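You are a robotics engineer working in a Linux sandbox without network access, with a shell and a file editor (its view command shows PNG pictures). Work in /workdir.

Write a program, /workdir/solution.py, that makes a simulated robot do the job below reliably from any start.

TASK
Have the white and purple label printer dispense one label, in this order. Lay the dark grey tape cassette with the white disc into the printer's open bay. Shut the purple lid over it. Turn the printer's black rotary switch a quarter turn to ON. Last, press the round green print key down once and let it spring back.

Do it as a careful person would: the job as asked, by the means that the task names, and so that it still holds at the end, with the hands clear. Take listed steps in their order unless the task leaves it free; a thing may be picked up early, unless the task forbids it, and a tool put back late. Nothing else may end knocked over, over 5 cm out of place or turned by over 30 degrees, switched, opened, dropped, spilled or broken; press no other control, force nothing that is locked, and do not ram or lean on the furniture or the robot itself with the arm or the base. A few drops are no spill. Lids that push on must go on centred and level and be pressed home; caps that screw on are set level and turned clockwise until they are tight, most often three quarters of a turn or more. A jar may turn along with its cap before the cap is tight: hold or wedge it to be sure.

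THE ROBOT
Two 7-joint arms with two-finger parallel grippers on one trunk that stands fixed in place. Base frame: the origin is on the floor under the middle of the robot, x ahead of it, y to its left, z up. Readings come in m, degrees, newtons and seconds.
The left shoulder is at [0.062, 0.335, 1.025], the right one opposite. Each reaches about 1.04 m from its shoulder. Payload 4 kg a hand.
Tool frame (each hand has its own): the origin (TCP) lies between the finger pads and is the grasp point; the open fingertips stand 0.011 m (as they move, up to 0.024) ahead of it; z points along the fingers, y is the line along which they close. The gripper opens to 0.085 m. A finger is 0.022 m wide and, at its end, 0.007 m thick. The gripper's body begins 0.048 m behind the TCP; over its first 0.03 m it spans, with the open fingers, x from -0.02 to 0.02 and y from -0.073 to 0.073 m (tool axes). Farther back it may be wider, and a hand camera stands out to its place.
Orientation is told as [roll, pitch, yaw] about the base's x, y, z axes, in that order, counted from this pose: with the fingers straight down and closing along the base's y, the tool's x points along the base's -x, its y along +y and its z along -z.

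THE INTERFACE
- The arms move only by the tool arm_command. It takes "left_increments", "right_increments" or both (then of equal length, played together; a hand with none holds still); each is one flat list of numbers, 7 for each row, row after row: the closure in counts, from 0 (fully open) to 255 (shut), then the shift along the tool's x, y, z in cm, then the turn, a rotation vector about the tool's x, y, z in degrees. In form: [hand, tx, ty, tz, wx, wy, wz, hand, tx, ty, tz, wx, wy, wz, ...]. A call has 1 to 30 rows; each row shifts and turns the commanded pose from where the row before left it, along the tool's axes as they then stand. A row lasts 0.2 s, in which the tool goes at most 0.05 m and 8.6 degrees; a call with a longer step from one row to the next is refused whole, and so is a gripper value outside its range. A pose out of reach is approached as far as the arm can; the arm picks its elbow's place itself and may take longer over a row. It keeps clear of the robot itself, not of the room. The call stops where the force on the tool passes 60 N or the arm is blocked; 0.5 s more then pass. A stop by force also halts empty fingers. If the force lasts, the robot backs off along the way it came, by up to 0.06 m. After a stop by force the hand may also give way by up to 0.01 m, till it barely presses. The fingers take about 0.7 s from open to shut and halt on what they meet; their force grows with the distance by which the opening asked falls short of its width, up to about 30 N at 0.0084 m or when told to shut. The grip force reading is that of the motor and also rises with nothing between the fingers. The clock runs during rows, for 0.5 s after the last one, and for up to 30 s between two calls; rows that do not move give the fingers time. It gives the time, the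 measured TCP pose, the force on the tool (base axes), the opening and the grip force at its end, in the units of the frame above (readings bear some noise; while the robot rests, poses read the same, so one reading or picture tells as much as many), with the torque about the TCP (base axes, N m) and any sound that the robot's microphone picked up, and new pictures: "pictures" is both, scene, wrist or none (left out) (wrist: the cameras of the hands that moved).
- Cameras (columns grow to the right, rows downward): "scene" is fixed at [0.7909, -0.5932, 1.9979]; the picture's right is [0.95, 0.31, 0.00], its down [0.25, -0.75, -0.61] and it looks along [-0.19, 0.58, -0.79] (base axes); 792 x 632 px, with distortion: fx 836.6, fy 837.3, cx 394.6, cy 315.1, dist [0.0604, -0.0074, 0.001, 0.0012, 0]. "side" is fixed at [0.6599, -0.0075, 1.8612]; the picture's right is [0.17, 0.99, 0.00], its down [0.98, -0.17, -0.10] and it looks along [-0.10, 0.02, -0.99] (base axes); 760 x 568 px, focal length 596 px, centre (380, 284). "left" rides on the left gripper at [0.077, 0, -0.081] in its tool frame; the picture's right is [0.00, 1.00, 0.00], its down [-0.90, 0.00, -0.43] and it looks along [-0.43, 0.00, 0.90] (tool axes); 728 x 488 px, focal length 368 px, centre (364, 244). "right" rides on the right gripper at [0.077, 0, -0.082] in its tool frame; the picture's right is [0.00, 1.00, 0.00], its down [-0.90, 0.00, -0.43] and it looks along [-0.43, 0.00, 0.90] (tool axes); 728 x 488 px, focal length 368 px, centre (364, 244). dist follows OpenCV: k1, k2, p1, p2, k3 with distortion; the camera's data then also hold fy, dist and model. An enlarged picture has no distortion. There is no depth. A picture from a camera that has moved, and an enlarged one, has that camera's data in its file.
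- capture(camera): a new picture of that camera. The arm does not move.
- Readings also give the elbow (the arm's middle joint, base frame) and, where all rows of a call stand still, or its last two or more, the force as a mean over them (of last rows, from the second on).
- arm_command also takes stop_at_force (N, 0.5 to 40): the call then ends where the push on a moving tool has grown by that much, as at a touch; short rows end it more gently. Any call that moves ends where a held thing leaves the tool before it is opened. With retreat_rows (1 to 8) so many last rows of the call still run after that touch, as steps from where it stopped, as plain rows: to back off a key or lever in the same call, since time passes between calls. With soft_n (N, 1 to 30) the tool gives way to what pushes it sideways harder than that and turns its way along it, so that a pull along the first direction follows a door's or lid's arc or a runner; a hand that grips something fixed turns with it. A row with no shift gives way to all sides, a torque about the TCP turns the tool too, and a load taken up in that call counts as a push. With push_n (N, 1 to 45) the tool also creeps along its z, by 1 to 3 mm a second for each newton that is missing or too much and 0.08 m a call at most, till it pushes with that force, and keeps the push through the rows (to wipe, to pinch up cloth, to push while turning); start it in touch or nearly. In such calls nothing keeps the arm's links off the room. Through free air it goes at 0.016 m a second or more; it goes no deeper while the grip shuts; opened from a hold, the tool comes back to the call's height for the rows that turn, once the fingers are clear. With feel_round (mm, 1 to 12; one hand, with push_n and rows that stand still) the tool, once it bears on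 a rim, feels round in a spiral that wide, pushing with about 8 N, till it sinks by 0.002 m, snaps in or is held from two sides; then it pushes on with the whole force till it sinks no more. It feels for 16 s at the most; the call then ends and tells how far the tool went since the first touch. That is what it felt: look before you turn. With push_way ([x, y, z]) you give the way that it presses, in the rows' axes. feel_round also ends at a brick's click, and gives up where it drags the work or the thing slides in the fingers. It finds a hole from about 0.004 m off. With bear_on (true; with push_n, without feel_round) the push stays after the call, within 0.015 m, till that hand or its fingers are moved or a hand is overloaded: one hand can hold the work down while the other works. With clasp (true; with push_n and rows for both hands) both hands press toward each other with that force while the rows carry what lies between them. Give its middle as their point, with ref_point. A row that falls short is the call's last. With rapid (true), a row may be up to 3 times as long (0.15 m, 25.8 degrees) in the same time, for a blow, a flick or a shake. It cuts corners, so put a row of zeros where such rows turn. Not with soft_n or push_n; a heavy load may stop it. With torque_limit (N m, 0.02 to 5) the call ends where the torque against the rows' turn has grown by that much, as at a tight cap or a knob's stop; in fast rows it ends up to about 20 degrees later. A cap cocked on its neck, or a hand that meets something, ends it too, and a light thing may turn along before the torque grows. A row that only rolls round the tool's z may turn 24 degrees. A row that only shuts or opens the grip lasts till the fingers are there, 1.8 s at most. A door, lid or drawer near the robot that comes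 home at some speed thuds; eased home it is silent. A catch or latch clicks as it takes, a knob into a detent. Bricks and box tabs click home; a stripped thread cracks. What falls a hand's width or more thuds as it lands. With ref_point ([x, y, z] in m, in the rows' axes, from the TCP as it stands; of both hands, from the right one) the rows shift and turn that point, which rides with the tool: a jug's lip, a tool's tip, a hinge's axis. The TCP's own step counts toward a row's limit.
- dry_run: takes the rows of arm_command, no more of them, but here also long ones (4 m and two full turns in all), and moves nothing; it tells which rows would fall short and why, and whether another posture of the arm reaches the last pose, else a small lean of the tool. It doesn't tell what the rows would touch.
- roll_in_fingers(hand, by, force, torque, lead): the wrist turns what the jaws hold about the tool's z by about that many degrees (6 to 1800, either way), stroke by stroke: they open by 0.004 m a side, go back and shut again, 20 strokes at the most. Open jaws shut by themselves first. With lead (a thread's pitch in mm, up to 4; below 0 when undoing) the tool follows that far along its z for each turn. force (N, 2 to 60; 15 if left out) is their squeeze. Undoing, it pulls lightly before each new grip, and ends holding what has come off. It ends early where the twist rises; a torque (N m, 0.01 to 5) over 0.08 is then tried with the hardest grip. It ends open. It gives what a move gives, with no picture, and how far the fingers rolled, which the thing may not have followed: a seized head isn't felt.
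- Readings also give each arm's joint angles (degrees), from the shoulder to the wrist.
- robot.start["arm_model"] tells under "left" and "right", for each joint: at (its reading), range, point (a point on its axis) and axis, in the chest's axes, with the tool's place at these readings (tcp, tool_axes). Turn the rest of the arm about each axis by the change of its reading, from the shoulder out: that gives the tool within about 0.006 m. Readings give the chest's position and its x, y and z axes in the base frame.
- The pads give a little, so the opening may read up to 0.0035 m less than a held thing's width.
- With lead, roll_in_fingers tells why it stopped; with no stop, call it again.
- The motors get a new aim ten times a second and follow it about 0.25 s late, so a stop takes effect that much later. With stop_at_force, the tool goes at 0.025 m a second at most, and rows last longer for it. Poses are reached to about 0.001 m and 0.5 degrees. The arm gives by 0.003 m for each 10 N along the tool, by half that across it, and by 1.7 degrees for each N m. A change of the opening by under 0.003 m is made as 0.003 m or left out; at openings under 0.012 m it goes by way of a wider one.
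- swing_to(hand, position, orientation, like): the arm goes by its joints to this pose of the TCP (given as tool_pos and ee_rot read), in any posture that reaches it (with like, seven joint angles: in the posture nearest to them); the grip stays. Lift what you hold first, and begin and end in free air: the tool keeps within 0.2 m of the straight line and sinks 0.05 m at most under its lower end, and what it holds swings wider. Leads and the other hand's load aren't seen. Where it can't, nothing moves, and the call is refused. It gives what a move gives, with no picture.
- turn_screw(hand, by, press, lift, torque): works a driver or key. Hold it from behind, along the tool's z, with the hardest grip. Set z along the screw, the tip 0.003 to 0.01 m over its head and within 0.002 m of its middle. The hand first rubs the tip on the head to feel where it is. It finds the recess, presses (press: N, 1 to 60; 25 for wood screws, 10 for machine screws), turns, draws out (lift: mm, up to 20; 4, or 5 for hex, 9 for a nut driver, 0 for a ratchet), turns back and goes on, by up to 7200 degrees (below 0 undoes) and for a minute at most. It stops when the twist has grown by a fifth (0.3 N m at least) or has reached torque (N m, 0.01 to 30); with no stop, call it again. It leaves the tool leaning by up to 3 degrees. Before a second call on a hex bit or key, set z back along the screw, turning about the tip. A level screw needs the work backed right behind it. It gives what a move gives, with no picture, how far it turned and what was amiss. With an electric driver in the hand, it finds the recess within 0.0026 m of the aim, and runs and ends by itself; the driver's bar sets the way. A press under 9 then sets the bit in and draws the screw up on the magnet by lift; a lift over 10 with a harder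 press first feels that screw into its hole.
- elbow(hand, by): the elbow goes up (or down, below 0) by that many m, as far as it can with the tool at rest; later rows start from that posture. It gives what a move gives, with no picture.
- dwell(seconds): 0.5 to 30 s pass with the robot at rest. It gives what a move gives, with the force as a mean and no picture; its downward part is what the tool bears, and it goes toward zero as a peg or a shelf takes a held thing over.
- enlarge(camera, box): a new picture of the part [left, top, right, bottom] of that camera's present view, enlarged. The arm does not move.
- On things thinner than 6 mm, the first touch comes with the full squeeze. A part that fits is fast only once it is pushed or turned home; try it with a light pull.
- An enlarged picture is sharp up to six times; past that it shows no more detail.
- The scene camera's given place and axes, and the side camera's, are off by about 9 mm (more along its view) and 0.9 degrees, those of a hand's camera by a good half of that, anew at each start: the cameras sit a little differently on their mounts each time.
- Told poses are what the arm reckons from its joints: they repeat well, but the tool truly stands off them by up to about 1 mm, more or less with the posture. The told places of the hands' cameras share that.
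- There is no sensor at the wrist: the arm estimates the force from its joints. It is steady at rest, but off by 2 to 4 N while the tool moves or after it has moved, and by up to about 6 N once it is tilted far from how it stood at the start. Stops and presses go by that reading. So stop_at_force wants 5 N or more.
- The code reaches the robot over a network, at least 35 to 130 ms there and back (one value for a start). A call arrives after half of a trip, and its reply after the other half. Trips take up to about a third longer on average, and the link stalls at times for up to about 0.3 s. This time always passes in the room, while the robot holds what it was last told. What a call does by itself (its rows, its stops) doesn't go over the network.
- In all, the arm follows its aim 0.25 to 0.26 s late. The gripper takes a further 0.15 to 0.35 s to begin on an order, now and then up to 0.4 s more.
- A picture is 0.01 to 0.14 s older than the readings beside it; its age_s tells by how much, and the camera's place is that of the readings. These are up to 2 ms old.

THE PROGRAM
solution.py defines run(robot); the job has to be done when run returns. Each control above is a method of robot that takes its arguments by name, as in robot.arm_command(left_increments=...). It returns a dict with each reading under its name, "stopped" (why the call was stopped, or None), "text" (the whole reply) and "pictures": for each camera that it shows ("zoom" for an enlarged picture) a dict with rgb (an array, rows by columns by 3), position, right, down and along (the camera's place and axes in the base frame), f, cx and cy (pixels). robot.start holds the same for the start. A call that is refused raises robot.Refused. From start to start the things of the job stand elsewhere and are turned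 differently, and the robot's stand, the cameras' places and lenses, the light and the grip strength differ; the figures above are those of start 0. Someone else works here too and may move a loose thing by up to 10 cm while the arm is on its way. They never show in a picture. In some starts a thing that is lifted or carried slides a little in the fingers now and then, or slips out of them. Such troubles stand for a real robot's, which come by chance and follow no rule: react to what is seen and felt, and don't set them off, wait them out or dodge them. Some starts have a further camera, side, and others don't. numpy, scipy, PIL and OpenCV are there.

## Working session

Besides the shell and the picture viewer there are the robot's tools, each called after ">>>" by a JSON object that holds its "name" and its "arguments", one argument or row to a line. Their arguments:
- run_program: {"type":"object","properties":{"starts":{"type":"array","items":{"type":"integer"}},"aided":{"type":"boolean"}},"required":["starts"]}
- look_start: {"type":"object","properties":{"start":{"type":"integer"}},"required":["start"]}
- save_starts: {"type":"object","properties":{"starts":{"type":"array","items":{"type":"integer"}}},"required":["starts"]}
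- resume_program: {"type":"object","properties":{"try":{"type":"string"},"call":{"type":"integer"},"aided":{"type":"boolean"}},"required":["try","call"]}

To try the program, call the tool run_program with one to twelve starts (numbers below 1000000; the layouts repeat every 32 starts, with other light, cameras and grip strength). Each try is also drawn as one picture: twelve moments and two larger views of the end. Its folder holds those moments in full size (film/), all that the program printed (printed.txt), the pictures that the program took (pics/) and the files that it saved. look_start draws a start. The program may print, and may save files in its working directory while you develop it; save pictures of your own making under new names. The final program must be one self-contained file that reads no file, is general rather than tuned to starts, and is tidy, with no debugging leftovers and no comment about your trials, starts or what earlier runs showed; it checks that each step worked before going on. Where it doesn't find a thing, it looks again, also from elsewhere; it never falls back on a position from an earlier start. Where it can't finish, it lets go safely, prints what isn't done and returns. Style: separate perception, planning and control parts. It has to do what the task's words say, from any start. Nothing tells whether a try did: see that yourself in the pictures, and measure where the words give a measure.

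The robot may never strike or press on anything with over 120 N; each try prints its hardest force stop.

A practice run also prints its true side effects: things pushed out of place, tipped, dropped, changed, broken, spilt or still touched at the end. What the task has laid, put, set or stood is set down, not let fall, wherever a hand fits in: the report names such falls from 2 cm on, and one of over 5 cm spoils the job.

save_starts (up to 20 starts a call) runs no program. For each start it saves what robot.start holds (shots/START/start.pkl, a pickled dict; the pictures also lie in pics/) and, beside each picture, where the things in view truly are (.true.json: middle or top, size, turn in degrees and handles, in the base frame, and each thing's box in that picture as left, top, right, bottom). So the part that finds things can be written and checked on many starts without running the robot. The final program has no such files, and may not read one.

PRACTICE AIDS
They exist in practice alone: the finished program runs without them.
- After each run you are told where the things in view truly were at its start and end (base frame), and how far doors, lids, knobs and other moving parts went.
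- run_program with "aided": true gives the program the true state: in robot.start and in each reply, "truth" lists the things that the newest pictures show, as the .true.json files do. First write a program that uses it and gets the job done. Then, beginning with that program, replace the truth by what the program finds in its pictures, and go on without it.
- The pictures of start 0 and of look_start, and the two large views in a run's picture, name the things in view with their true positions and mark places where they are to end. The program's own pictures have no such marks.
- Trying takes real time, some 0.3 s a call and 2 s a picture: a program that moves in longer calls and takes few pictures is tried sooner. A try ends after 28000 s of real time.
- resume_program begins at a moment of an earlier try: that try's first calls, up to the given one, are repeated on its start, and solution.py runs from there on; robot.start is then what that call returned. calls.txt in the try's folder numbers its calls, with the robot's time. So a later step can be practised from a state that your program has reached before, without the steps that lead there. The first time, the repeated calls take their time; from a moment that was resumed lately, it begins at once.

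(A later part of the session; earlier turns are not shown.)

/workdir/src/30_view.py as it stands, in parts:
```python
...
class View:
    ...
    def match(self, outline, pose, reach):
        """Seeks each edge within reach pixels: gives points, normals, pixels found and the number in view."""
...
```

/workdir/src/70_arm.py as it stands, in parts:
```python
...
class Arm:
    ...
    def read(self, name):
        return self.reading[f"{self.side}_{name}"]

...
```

>>> {"name": "run_program", "arguments": {
  "starts": [0,2,5,7,15,17],
  "aided": true
}}

```text
start 0: the program ran to its end; ended at 198 s after 134 calls; force stops 0; side effects: none; picture: runs/013_start0/film.png
truly, at the start (base frame, m): tape cassette middle [0.502, 0.197, 0.888], turned -89.0 degrees; label printer cassette bay top [0.83, 0.11, 0.92], turned -90.0 degrees; label printer lid middle [0.887, 0.11, 0.984], turned to 110.0 degrees (shut 0.0, open 110.0); label printer switch middle [0.83, 0.025, 0.953], turned to 0.0 degrees (shut 0.0, open 90.0); label printer print key middle [0.755, 0.02, 0.921], slid to -0.0 (shut 0.0, open 0.005); spliced lead middle [0.57, -0.15, 0.885], turned 5.0 degrees; ceiling light switch middle [0.48, 0.517, 1.2], turned to 7.0 degrees (shut -7.0, open 7.0); painted finger plate middle [0.57, -0.07, 0.884], turned 0.0 degrees; hot-air stand nozzle middle [0.702, -0.33, 1.153], slid to 0.0 (shut 0.0, open 0.1)
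truly, at the end (base frame, m): label printer cassette bay top [0.834, 0.106, 0.92], turned -93.0 degrees; label printer lid middle [0.83, 0.106, 0.943], turned to -0.0 degrees (shut 0.0, open 110.0); label printer switch middle [0.829, 0.021, 0.953], turned to 90.0 degrees (shut 0.0, open 90.0); label printer print key middle [0.754, 0.02, 0.921], slid to -0.0 (shut 0.0, open 0.005); label printer middle [0.803, 0.09, 0.91], turned -93.0 degrees; hot-air stand nozzle middle [0.702, -0.33, 1.153], slid to 0.0 (shut 0.0, open 0.1); painted finger plate middle [0.57, -0.07, 0.884], turned 0.0 degrees; spliced lead middle [0.57, -0.15, 0.885], turned 5.0 degrees; crimps drawer middle [1.026, 0.118, 1.257], slid to 0.0 (shut 0.0, open 0.1); twelve volt bulb middle [0.6, -0.5, 0.906], turned -90.0 degrees; relays drawer middle [1.026, 0.022, 1.257], slid to -0.0 (shut 0.0, open 0.1); sleeves drawer middle [1.026, 0.214, 1.257], slid to -0.0 (shut 0.0, open 0.1); leds drawer middle [1.026, 0.118, 1.313], slid to -0.0 (shut 0.0, open 0.1); fuses two a drawer middle [1.026, 0.022, 1.313], slid to -0.0 (shut 0.0, open 0.1); six volt bulb middle [0.6, -0.55, 0.903], turned -90.0 degrees; diodes drawer middle [1.026, 0.214, 1.313], slid to 0.0 (shut 0.0, open 0.1)
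truly, parts that move: label printer lid turns from 0 (shut) to 110 (open) degrees: 110 at the start, -0 to 110 on the way, -0 at the end; label printer switch turns from 0 (shut) to 90 (open) degrees: 0 at the start, 0 to 90 on the way, 90 at the end; label printer print key slides from 0 (shut) to 5 (open) mm: -0 at the start, -0 to 5 on the way, -0 at the end; ceiling light switch turns from -7 (shut) to 7 (open) degrees: 7 at the start, 7 to 7 on the way, 7 at the end; hot-air stand nozzle slides from 0 (shut) to 100 (open) mm: 0 at the start, 0 to 0 on the way, 0 at the end; crimps drawer slides from 0 (shut) to 100 (open) mm: 0 at the start, 0 to 0 on the way, 0 at the end; relays drawer slides from 0 (shut) to 100 (open) mm: -0 at the start, -0 to -0 on the way, -0 at the end; sleeves drawer slides from 0 (shut) to 100 (open) mm: -0 at the start, -0 to -0 on the way, -0 at the end
The label is out.

start 2: the program ran to its end; ended at 198 s after 137 calls; force stops 0; side effects: none; picture: runs/013_start2/film.png
truly, at the start (base frame, m): tape cassette middle [0.717, 0.112, 0.888], turned -14.0 degrees; label printer cassette bay top [0.88, 0.06, 0.92], turned -90.0 degrees; label printer lid middle [0.937, 0.06, 0.984], turned to 110.0 degrees (shut 0.0, open 110.0); label printer switch middle [0.88, -0.025, 0.953], turned to 0.0 degrees (shut 0.0, open 90.0); label printer print key middle [0.805, -0.03, 0.921], slid to -0.0 (shut 0.0, open 0.005); ceiling light switch middle [0.53, 0.467, 1.2], turned to 7.0 degrees (shut -7.0, open 7.0); painted finger plate middle [0.62, -0.12, 0.884], turned 0.0 degrees; spliced lead middle [0.62, -0.2, 0.885], turned 5.0 degrees
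truly, at the end (base frame, m): tape cassette middle [0.884, 0.059, 0.928], turned -3.0 degrees; label printer cassette bay top [0.884, 0.059, 0.92], turned -92.0 degrees; label printer lid middle [0.88, 0.059, 0.943], turned to -0.0 degrees (shut 0.0, open 110.0); label printer switch middle [0.881, -0.026, 0.953], turned to 90.0 degrees (shut 0.0, open 90.0); label printer print key middle [0.805, -0.028, 0.921], slid to -0.0 (shut 0.0, open 0.005); label printer middle [0.853, 0.042, 0.91], turned -92.0 degrees; painted finger plate middle [0.62, -0.12, 0.884], turned 0.0 degrees; hot-air stand nozzle middle [0.752, -0.38, 1.153], slid to 0.0 (shut 0.0, open 0.1); crimps drawer middle [1.076, 0.068, 1.257], slid to 0.0 (shut 0.0, open 0.1); spliced lead middle [0.62, -0.2, 0.885], turned 5.0 degrees; sleeves drawer middle [1.076, 0.164, 1.257], slid to -0.0 (shut 0.0, open 0.1); diodes drawer middle [1.076, 0.164, 1.313], slid to 0.0 (shut 0.0, open 0.1); electric bench wire drawer middle [0.738, -0.04, 0.738], slid to 0.0 (shut 0.0, open 0.351); twelve volt bulb middle [0.65, -0.55, 0.906], turned -90.0 degrees; label printer cord middle [1.07, -0.053, 0.907]
truly, parts that move: label printer lid turns from 0 (shut) to 110 (open) degrees: 110 at the start, -0 to 110 on the way, -0 at the end; label printer switch turns from 0 (shut) to 90 (open) degrees: 0 at the start, 0 to 90 on the way, 90 at the end; label printer print key slides from 0 (shut) to 5 (open) mm: -0 at the start, -0 to 5 on the way, -0 at the end; ceiling light switch turns from -7 (shut) to 7 (open) degrees: 7 at the start, 7 to 7 on the way, 7 at the end; hot-air stand nozzle slides from 0 (shut) to 100 (open) mm: 0 at the start, 0 to 0 on the way, 0 at the end; crimps drawer slides from 0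 (shut) to 100 (open) mm: 0 at the start, 0 to 0 on the way, 0 at the end; sleeves drawer slides from 0 (shut) to 100 (open) mm: -0 at the start, -0 to -0 on the way, -0 at the end; diodes drawer slides from 0 (shut) to 100 (open) mm: 0 at the start, 0 to 0 on the way, 0 at the end
The label is out.

start 5: the program ran to its end; ended at 229 s after 148 calls; force stops 0; side effects: none; picture: runs/013_start5/film.png
truly, at the start (base frame, m): tape cassette middle [0.811, -0.074, 0.888], turned -52.0 degrees; label printer cassette bay top [0.88, 0.11, 0.92], turned -90.0 degrees; label printer lid middle [0.937, 0.11, 0.984], turned to 110.0 degrees (shut 0.0, open 110.0); label printer switch middle [0.88, 0.025, 0.953], turned to 0.0 degrees (shut 0.0, open 90.0); label printer print key middle [0.805, 0.02, 0.921], slid to -0.0 (shut 0.0, open 0.005); spliced lead middle [0.62, -0.15, 0.885], turned 5.0 degrees; painted finger plate middle [0.62, -0.07, 0.884], turned 0.0 degrees; ceiling light switch middle [0.53, 0.517, 1.2], turned to 7.0 degrees (shut -7.0, open 7.0); hot-air stand nozzle middle [0.752, -0.33, 1.153], slid to 0.0 (shut 0.0, open 0.1)
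truly, at the end (base frame, m): tape cassette middle [0.883, 0.109, 0.928], turned -3.0 degrees; label printer cassette bay top [0.884, 0.109, 0.92], turned -92.0 degrees; label printer lid middle [0.88, 0.109, 0.943], turned to -0.0 degrees (shut 0.0, open 110.0); label printer switch middle [0.88, 0.024, 0.953], turned to 90.0 degrees (shut 0.0, open 90.0); label printer print key middle [0.805, 0.022, 0.921], slid to -0.0 (shut 0.0, open 0.005); label printer middle [0.853, 0.092, 0.91], turned -92.0 degrees; painted finger plate middle [0.62, -0.07, 0.884], turned 0.0 degrees; hot-air stand nozzle middle [0.752, -0.33, 1.153], slid to 0.0 (shut 0.0, open 0.1); parts packet middle [1.049, 0.235, 1.252], turned -89.0 degrees; crimps drawer middle [1.076, 0.118, 1.257], slid to 0.0 (shut 0.0, open 0.1); spliced lead middle [0.62, -0.15, 0.885], turned 5.0 degrees; relays drawer middle [1.076, 0.022, 1.257], slid to -0.0 (shut 0.0, open 0.1); sleeves drawer middle [1.076, 0.214, 1.257], slid to -0.0 (shut 0.0, open 0.1); leds drawer middle [1.076, 0.118, 1.313], slid to -0.0 (shut 0.0, open 0.1); twelve volt bulb middle [0.65, -0.5, 0.906], turned -90.0 degrees; parts packet middle [1.049, 0.043, 1.364], turned -90.0 degrees
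truly, parts that move: label printer lid turns from 0 (shut) to 110 (open) degrees: 110 at the start, -0 to 110 on the way, -0 at the end; label printer switch turns from 0 (shut) to 90 (open) degrees: 0 at the start, 0 to 90 on the way, 90 at the end; label printer print key slides from 0 (shut) to 5 (open) mm: -0 at the start, -0 to 5 on the way, -0 at the end; ceiling light switch turns from -7 (shut) to 7 (open) degrees: 7 at the start, 7 to 7 on the way, 7 at the end; hot-air stand nozzle slides from 0 (shut) to 100 (open) mm: 0 at the start, 0 to 0 on the way, 0 at the end; crimps drawer slides from 0 (shut) to 100 (open) mm: 0 at the start, 0 to 0 on the way, 0 at the end; relays drawer slides from 0 (shut) to 100 (open) mm: -0 at the start, -0 to -0 on the way, -0 at the end; sleeves drawer slides from 0 (shut) to 100 (open) mm: -0 at the start, -0 to -0 on the way, -0 at the end
The label is out.

start 7: the program ran to its end; ended at 199 s after 139 calls; force stops 0; side effects: none; picture: runs/013_start7/film.png
truly, at the start (base frame, m): tape cassette middle [0.568, -0.074, 0.888], turned 39.0 degrees; label printer cassette bay top [0.83, 0.01, 0.92], turned -90.0 degrees; label printer lid middle [0.887, 0.01, 0.984], turned to 110.0 degrees (shut 0.0, open 110.0); label printer switch middle [0.83, -0.075, 0.953], turned to 0.0 degrees (shut 0.0, open 90.0); label printer print key middle [0.755, -0.08, 0.921], slid to -0.0 (shut 0.0, open 0.005); ceiling light switch middle [0.48, 0.417, 1.2], turned to 7.0 degrees (shut -7.0, open 7.0); painted finger plate middle [0.57, -0.17, 0.884], turned 0.0 degrees; spliced lead middle [0.57, -0.25, 0.885], turned 5.0 degrees
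truly, at the end (base frame, m): tape cassette middle [0.832, 0.008, 0.928], turned 87.0 degrees; label printer cassette bay top [0.832, 0.008, 0.92], turned -91.0 degrees; label printer lid middle [0.828, 0.008, 0.943], turned to -0.0 degrees (shut 0.0, open 110.0); label printer switch middle [0.83, -0.077, 0.953], turned to 90.0 degrees (shut 0.0, open 90.0); label printer print key middle [0.755, -0.08, 0.921], slid to -0.0 (shut 0.0, open 0.005); label printer middle [0.802, -0.009, 0.91], turned -91.0 degrees; painted finger plate middle [0.57, -0.17, 0.884], turned 0.0 degrees; hot-air stand nozzle middle [0.702, -0.43, 1.153], slid to 0.0 (shut 0.0, open 0.1); spliced lead middle [0.57, -0.25, 0.885], turned 5.0 degrees; crimps drawer middle [1.026, 0.018, 1.257], slid to 0.0 (shut 0.0, open 0.1); parts packet middle [0.999, -0.057, 1.308], turned -91.0 degrees; relays drawer middle [1.026, -0.078, 1.257], slid to -0.0 (shut 0.0, open 0.1); fuses two a drawer middle [1.026, -0.078, 1.313], slid to -0.0 (shut 0.0, open 0.1); electric bench wire drawer middle [0.688, -0.09, 0.738], slid to 0.0 (shut 0.0, open 0.351); switches drawer middle [1.026, -0.174, 1.257], slid to 0.0 (shut 0.0, open 0.1); one k drawer middle [1.026, -0.078, 1.369], slid to 0.0 (shut 0.0, open 0.1)
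truly, parts that move: label printer lid turns from 0 (shut) to 110 (open) degrees: 110 at the start, -0 to 110 on the way, -0 at the end; label printer switch turns from 0 (shut) to 90 (open) degrees: 0 at the start, 0 to 90 on the way, 90 at the end; label printer print key slides from 0 (shut) to 5 (open) mm: -0 at the start, -0 to 5 on the way, -0 at the end; ceiling light switch turns from -7 (shut) to 7 (open) degrees: 7 at the start, 7 to 7 on the way, 7 at the end; hot-air stand nozzle slides from 0 (shut) to 100 (open) mm: 0 at the start, 0 to 0 on the way, 0 at the end; crimps drawer slides from 0 (shut) to 100 (open) mm: 0 at the start, 0 to 0 on the way, 0 at the end; relays drawer slides from 0 (shut) to 100 (open) mm: -0 at the start, -0 to -0 on the way, -0 at the end; fuses two a drawer slides from 0 (shut) to 100 (open) mm: -0 at the start, -0 to -0 on the way, -0 at the end
The label is out.

start 15: the program ran to its end; ended at 221 s after 145 calls; force stops 0; side effects: none; picture: runs/013_start15/film.png
truly, at the start (base frame, m): tape cassette middle [0.78, -0.066, 0.888], turned -76.0 degrees; label printer cassette bay top [0.83, 0.11, 0.92], turned -90.0 degrees; label printer lid middle [0.887, 0.11, 0.984], turned to 110.0 degrees (shut 0.0, open 110.0); label printer switch middle [0.83, 0.025, 0.953], turned to 0.0 degrees (shut 0.0, open 90.0); label printer print key middle [0.755, 0.02, 0.921], slid to -0.0 (shut 0.0, open 0.005); ceiling light switch middle [0.48, 0.517, 1.2], turned to 7.0 degrees (shut -7.0, open 7.0); twelve volt bulb middle [0.6, -0.5, 0.906], turned -90.0 degrees; six volt bulb middle [0.6, -0.55, 0.903], turned -90.0 degrees; hot-air stand nozzle middle [0.702, -0.33, 1.153], slid to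 0.0 (shut 0.0, open 0.1); yellow duster middle [0.57, -0.751, 0.883], its own corners [[0.528, -0.807, 0.881], [0.533, -0.808, 0.883], [0.535, -0.807, 0.884], [0.53, -0.805, 0.887]], 27% lying open
truly, at the end (base frame, m): tape cassette middle [0.833, 0.108, 0.928], turned -93.0 degrees; label printer cassette bay top [0.833, 0.108, 0.92], turned -93.0 degrees; label printer lid middle [0.829, 0.108, 0.943], turned to -0.0 degrees (shut 0.0, open 110.0); label printer switch middle [0.829, 0.023, 0.953], turned to 90.0 degrees (shut 0.0, open 90.0); label printer print key middle [0.754, 0.021, 0.921], slid to -0.0 (shut 0.0, open 0.005); label printer middle [0.802, 0.092, 0.91], turned -93.0 degrees; painted finger plate middle [0.57, -0.07, 0.884], turned 0.0 degrees; crimps drawer middle [1.026, 0.118, 1.257], slid to 0.0 (shut 0.0, open 0.1); spliced lead middle [0.57, -0.15, 0.885], turned 5.0 degrees; twelve volt bulb middle [0.6, -0.5, 0.906], turned -90.0 degrees; sleeves drawer middle [1.026, 0.214, 1.257], slid to -0.0 (shut 0.0, open 0.1); six volt bulb middle [0.6, -0.55, 0.903], turned -90.0 degrees; switches drawer middle [1.026, -0.074, 1.257], slid to 0.0 (shut 0.0, open 0.1); electric bench wire drawer middle [0.688, 0.01, 0.738], slid to 0.0 (shut 0.0, open 0.351); hot-air stand nozzle middle [0.702, -0.33, 1.153], slid to 0.0 (shut 0.0, open 0.1); yellow duster middle [0.57, -0.751, 0.883], its own corners [[0.528, -0.807, 0.881], [0.533, -0.808, 0.883], [0.535, -0.807, 0.884], [0.53, -0.805, 0.887]], 27% lying open
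truly, parts that move: label printer lid turns from 0 (shut) to 110 (open) degrees: 110 at the start, 0 to 110 on the way, -0 at the end; label printer switch turns from 0 (shut) to 90 (open) degrees: 0 at the start, 0 to 90 on the way, 90 at the end; label printer print key slides from 0 (shut) to 5 (open) mm: -0 at the start, -0 to 5 on the way, -0 at the end; ceiling light switch turns from -7 (shut) to 7 (open) degrees: 7 at the start, 7 to 7 on the way, 7 at the end; hot-air stand nozzle slides from 0 (shut) to 100 (open) mm: 0 at the start, 0 to 0 on the way, 0 at the end; crimps drawer slides from 0 (shut) to 100 (open) mm: 0 at the start, 0 to 0 on the way, 0 at the end; sleeves drawer slides from 0 (shut) to 100 (open) mm: -0 at the start, -0 to -0 on the way, -0 at the end; switches drawer slides from 0 (shut) to 100 (open) mm: 0 at the start, 0 to 0 on the way, 0 at the end
The label is out.

start 17: the program ran to its end; ended at 209 s after 140 calls; force stops 0; side effects: none; picture: runs/013_start17/film.png
truly, at the start (base frame, m): tape cassette middle [0.543, 0.066, 0.888], turned 126.0 degrees; label printer cassette bay top [0.83, 0.06, 0.92], turned -90.0 degrees; label printer lid middle [0.887, 0.06, 0.984], turned to 110.0 degrees (shut 0.0, open 110.0); label printer switch middle [0.83, -0.025, 0.953], turned to 0.0 degrees (shut 0.0, open 90.0); label printer print key middle [0.755, -0.03, 0.921], slid to -0.0 (shut 0.0, open 0.005); ceiling light switch middle [0.48, 0.467, 1.2], turned to 7.0 degrees (shut -7.0, open 7.0); spliced lead middle [0.57, -0.2, 0.885], turned 5.0 degrees; painted finger plate middle [0.57, -0.12, 0.884], turned 0.0 degrees; hot-air stand nozzle middle [0.702, -0.38, 1.153], slid to 0.0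 (shut 0.0, open 0.1)
truly, at the end (base frame, m): label printer cassette bay top [0.833, 0.059, 0.92], turned -92.0 degrees; label printer lid middle [0.829, 0.06, 0.943], turned to -0.0 degrees (shut 0.0, open 110.0); label printer switch middle [0.83, -0.025, 0.953], turned to 90.0 degrees (shut 0.0, open 90.0); label printer print key middle [0.755, -0.028, 0.921], slid to -0.0 (shut 0.0, open 0.005); label printer middle [0.803, 0.043, 0.91], turned -92.0 degrees; hot-air stand nozzle middle [0.702, -0.38, 1.153], slid to 0.0 (shut 0.0, open 0.1); painted finger plate middle [0.57, -0.12, 0.884], turned 0.0 degrees; crimps drawer middle [1.026, 0.068, 1.257], slid to 0.0 (shut 0.0, open 0.1); spliced lead middle [0.57, -0.2, 0.885], turned 5.0 degrees; sleeves drawer middle [1.026, 0.164, 1.257], slid to -0.0 (shut 0.0, open 0.1); diodes drawer middle [1.026, 0.164, 1.313], slid to 0.0 (shut 0.0, open 0.1); twelve volt bulb middle [0.6, -0.55, 0.906], turned -90.0 degrees; electric bench wire drawer middle [0.688, -0.04, 0.738], slid to 0.0 (shut 0.0, open 0.351); label printer cord middle [1.019, -0.053, 0.907]; six volt bulb middle [0.6, -0.6, 0.903], turned -90.0 degrees; ceiling light switch middle [0.48, 0.467, 1.2], turned to 7.0 degrees (shut -7.0, open 7.0)
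truly, parts that move: label printer lid turns from 0 (shut) to 110 (open) degrees: 110 at the start, -0 to 110 on the way, -0 at the end; label printer switch turns from 0 (shut) to 90 (open) degrees: 0 at the start, 0 to 90 on the way, 90 at the end; label printer print key slides from 0 (shut) to 5 (open) mm: -0 at the start, -0 to 5 on the way, -0 at the end; ceiling light switch turns from -7 (shut) to 7 (open) degrees: 7 at the start, 7 to 7 on the way, 7 at the end; hot-air stand nozzle slides from 0 (shut) to 100 (open) mm: 0 at the start, 0 to 0 on the way, 0 at the end; crimps drawer slides from 0 (shut) to 100 (open) mm: 0 at the start, 0 to 0 on the way, 0 at the end; sleeves drawer slides from 0 (shut) to 100 (open) mm: -0 at the start, -0 to -0 on the way, -0 at the end; diodes drawer slides from 0 (shut) to 100 (open) mm: 0 at the start, 0 to 0 on the way, 0 at the end
The label is out.
```

```bash
cd /workdir && cat > dev/sum.py <<'E'
import sys,re,glob,numpy as np,ast
for d in sorted(sum((glob.glob(f'/workdir/runs/{a}*') for a in sys.argv[1:]),[]),key=lambda x:(x.split('/')[-1][:3],int(x.split('start')[1]))):
    L=open(d+'/trace.txt').read().split('\n');el=[];q=[];F={};ev=[];sh=[];slow=[];t0=0;py=None;none=0
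    for l in L:
        m=re.match(r'(\d+) t([\d.]+) (\S*) r(\d+) (\[.*?\]) az(\S+) t(\S+) F (\[.*?\]) w (\S+) q (\[.*?\]) el (\[.*?\])(.*)',l)
        if m:
            w=m[3];t=float(m[2]);e=eval(m[11]);f=np.array(eval(m[8]))
            if e[1]>-0.15: el.append(e);q.append(eval(m[10]))
            k=w.split('/')[0][:4]+('P' if 'press' in w.split('/') else '');F[k]=max(F.get(k,0),np.linalg.norm(f))
            if t-t0>0.2*int(m[4])*1.5+2.5 and int(m[4])>8: slow.append((int(m[1]),w.split('/')[1:2],round(t-t0,1)))
            t0=t
            if m[12].strip(): ev.append(f"{m[1]}:{w.split('/')[0][:4]}:{m[12].strip().replace('heard: ','')[:70]}")
        m=re.search(r'track_printer \[(.*?)\] yaw (\S+) .* share (\S+) n (\d+)',l)
        if m: sh.append((float(m[3]),int(m[4])));py=eval(m[1])[1]
        if 'track_printer None' in l: none+=1
    el=np.array(el);q=np.array(q);far=el[el[:,0]>0.27]
    print(d.split('/')[-1],f"wallgap {py+.42-far[:,1].max():.2f} q5 {q[:,4].min()}..{q[:,4].max()} q6 {q[:,5].min()}..{q[:,5].max()} q7 {q[:,6].min()}..{q[:,6].max()} share {min(s for s,n in sh)} n {min(n for s,n in sh)} none {none}",{k:int(v) for k,v in F.items() if v>6},ev,slow or '',L[-2][:9])
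E
python3 dev/sum.py 013; grep -n -A3 "rake" runs/013_start5/trace.txt runs/013_start15/trace.txt -h | sed -e 's/ el \[[^]]*\]//' -e 's/ q \[[^]]*\]//' -e 's/; lid.*//' | cut -c1-150
```

```text
013_start0 wallgap 0.24 q5 -11..23 q6 10..100 q7 -58..32 share 0.77 n 59 none 0 {'load': 6, 'loadP': 13, 'shutP': 16} ['87:shut:click', '111:turn:click', '125:prin:click']  cpu 1.563
013_start2 wallgap 0.21 q5 -19..23 q6 -2..100 q7 -65..38 share 0.9 n 51 none 0 {'loadP': 13, 'shutP': 12} ['90:shut:click', '114:turn:click', '127:prin:click']  cpu 1.551
013_start5 wallgap 0.25 q5 -35..8 q6 1..100 q7 -53..46 share 0.82 n 51 none 0 {'loadP': 14, 'shutP': 13} ['99:shut:click', '125:turn:click', '138:prin:click']  cpu 2.450
013_start7 wallgap 0.25 q5 -49..3 q6 8..109 q7 -50..55 share 0.74 n 46 none 0 {'load': 8, 'loadP': 14, 'shut': 6, 'shutP': 22, 'turn': 7, 'prinP': 7} ['90:shut:click', '116:turn:click', '130:prin:click']  cpu 1.597
013_start15 wallgap 0.24 q5 -10..23 q6 -10..100 q7 -59..31 share 0.87 n 46 none 0 {'loadP': 15, 'shutP': 17} ['97:shut:click', '122:turn:click', '135:prin:click']  cpu 2.092
013_start17 wallgap 0.20 q5 0..41 q6 12..100 q7 -98..22 share 0.71 n 53 none 0 {'loadP': 12, 'shutP': 21, 'prinP': 6} ['91:shut:click', '116:turn:click', '131:prin:click']  cpu 1.590
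39:23 t41.0 load_cassette/rake/confirm/view r1 [0.73, -0.0559, 1.0352] az-20.3 t25.9 F [0.8, 2.3, 1.3] w 0.0852 
40-      T cassette [0.811, -0.074, 0.888] 0 -52.0; bay [0.88, 0.11, 0.92]  -90.0
41-      > cassette [0.8106, -0.0758, 0.8881] yaw -52.3 slope 1.4
42:24 t42.6 load_cassette/rake/open_to r1 [0.729, -0.0558, 1.0354] az-20.3 t25.9 F [1.4, 1.4, 0.9] w 0.0207 
43:25 t45.6 load_cassette/rake/go/travel r12 [0.8583, -0.0762, 0.9456] az0.2 t46.8 F [2.7, 1.0, 1.7] w 0.0207 
44:26 t47.6 load_cassette/rake/travel r7 [0.8589, -0.0758, 0.9099] az0.2 t46.8 F [2.4, 1.4, 0.2] w 0.0207 
45:27 t51.2 load_cassette/rake r15 [0.7843, -0.0752, 0.9101] az0.2 t46.8 F [2.7, 1.5, 0.1] w 0.0207 
46:28 t52.0 load_cassette/rake r1 [0.7912, -0.0761, 0.9124] az0.2 t46.7 F [2.6, 1.9, 0.5] w 0.0207 
47:29 t53.1 load_cassette/rake/lift r3 [0.7917, -0.0758, 0.9531] az0.2 t46.7 F [1.8, 1.3, -0.6] w 0.0207 
48-30 t55.1 load_cassette/seek_cassette/look_at/open_to r1 [0.7922, -0.0755, 0.9536] az0.2 t46.7 F [1.6, 1.5, -0.8] w 0.0848 
49-31 t58.9 load_cassette/seek_cassette/look_at/go r12 [0.6737, -0.0513, 1.0321] az-21.7 t25.2 F [0.8, 0.6, 0.8] w 0.0848 
50-32 t59.8 load_cassette/seek_cassette/look_at/view r1 [0.6736, -0.0513, 1.0321] az-21.7 t25.2 F [0.9, 0.7, 0.8] w 0.0848 
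--
37:21 t38.6 load_cassette/rake/confirm/view r1 [0.7146, -0.0432, 1.0326] az-19.5 t25.0 F [-1.4, 0.7, 0.2] w 0.0852 
38-      T cassette [0.78, -0.066, 0.888] 0 -76.0; bay [0.83, 0.11, 0.92]  -90.0
39-      > cassette [0.78, -0.065, 0.888] yaw -76.0 slope 0.3
40:22 t40.2 load_cassette/rake/open_to r1 [0.7146, -0.0434, 1.0327] az-20.0 t25.0 F [-1.6, 0.0, 1.3] w 0.0201 
41:23 t43.2 load_cassette/rake/go/travel r12 [0.8228, -0.0721, 0.9457] az-0.0 t38.8 F [-3.4, 0.8, -0.6] w 0.0201 
42:24 t45.5 load_cassette/rake/travel r8 [0.8224, -0.0725, 0.9097] az0.0 t38.8 F [-0.6, 0.6, 0.3] w 0.0201 
43:25 t46.3 load_cassette/rake/travel r1 [0.8226, -0.0729, 0.9114] az0.0 t38.7 F [-1.9, 1.1, -0.2] w 0.0201 
44:26 t49.9 load_cassette/rake r15 [0.7496, -0.0728, 0.9125] az-0.1 t38.8 F [-0.9, -0.9, -0.6] w 0.0201 
45:27 t50.7 load_cassette/rake r1 [0.7563, -0.0732, 0.9156] az-0.1 t38.7 F [-2.9, 0.2, -1.7] w 0.0201 
46:28 t51.9 load_cassette/rake/lift r3 [0.7567, -0.0732, 0.956] az-0.0 t38.7 F [-1.2, -1.0, -0.6] w 0.0201 
47-29 t53.6 load_cassette/seek_cassette/look_at/open_to r1 [0.7569, -0.0731, 0.9562] az-0.0 t38.8 F [-1.2, -0.8, -0.1] w 0.0852 
48-30 t56.6 load_cassette/seek_cassette/look_at/go r12 [0.644, -0.0403, 1.0348] az-21.2 t24.9 F [-1.1, -1.1, -1.8] w 0.0852 
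49-31 t57.4 load_cassette/seek_cassette/look_at/go r1 [0.6431, -0.0395, 1.0328] az-20.9 t24.8 F [-2.8, -1.0, -0.2] w 0.0852 
```

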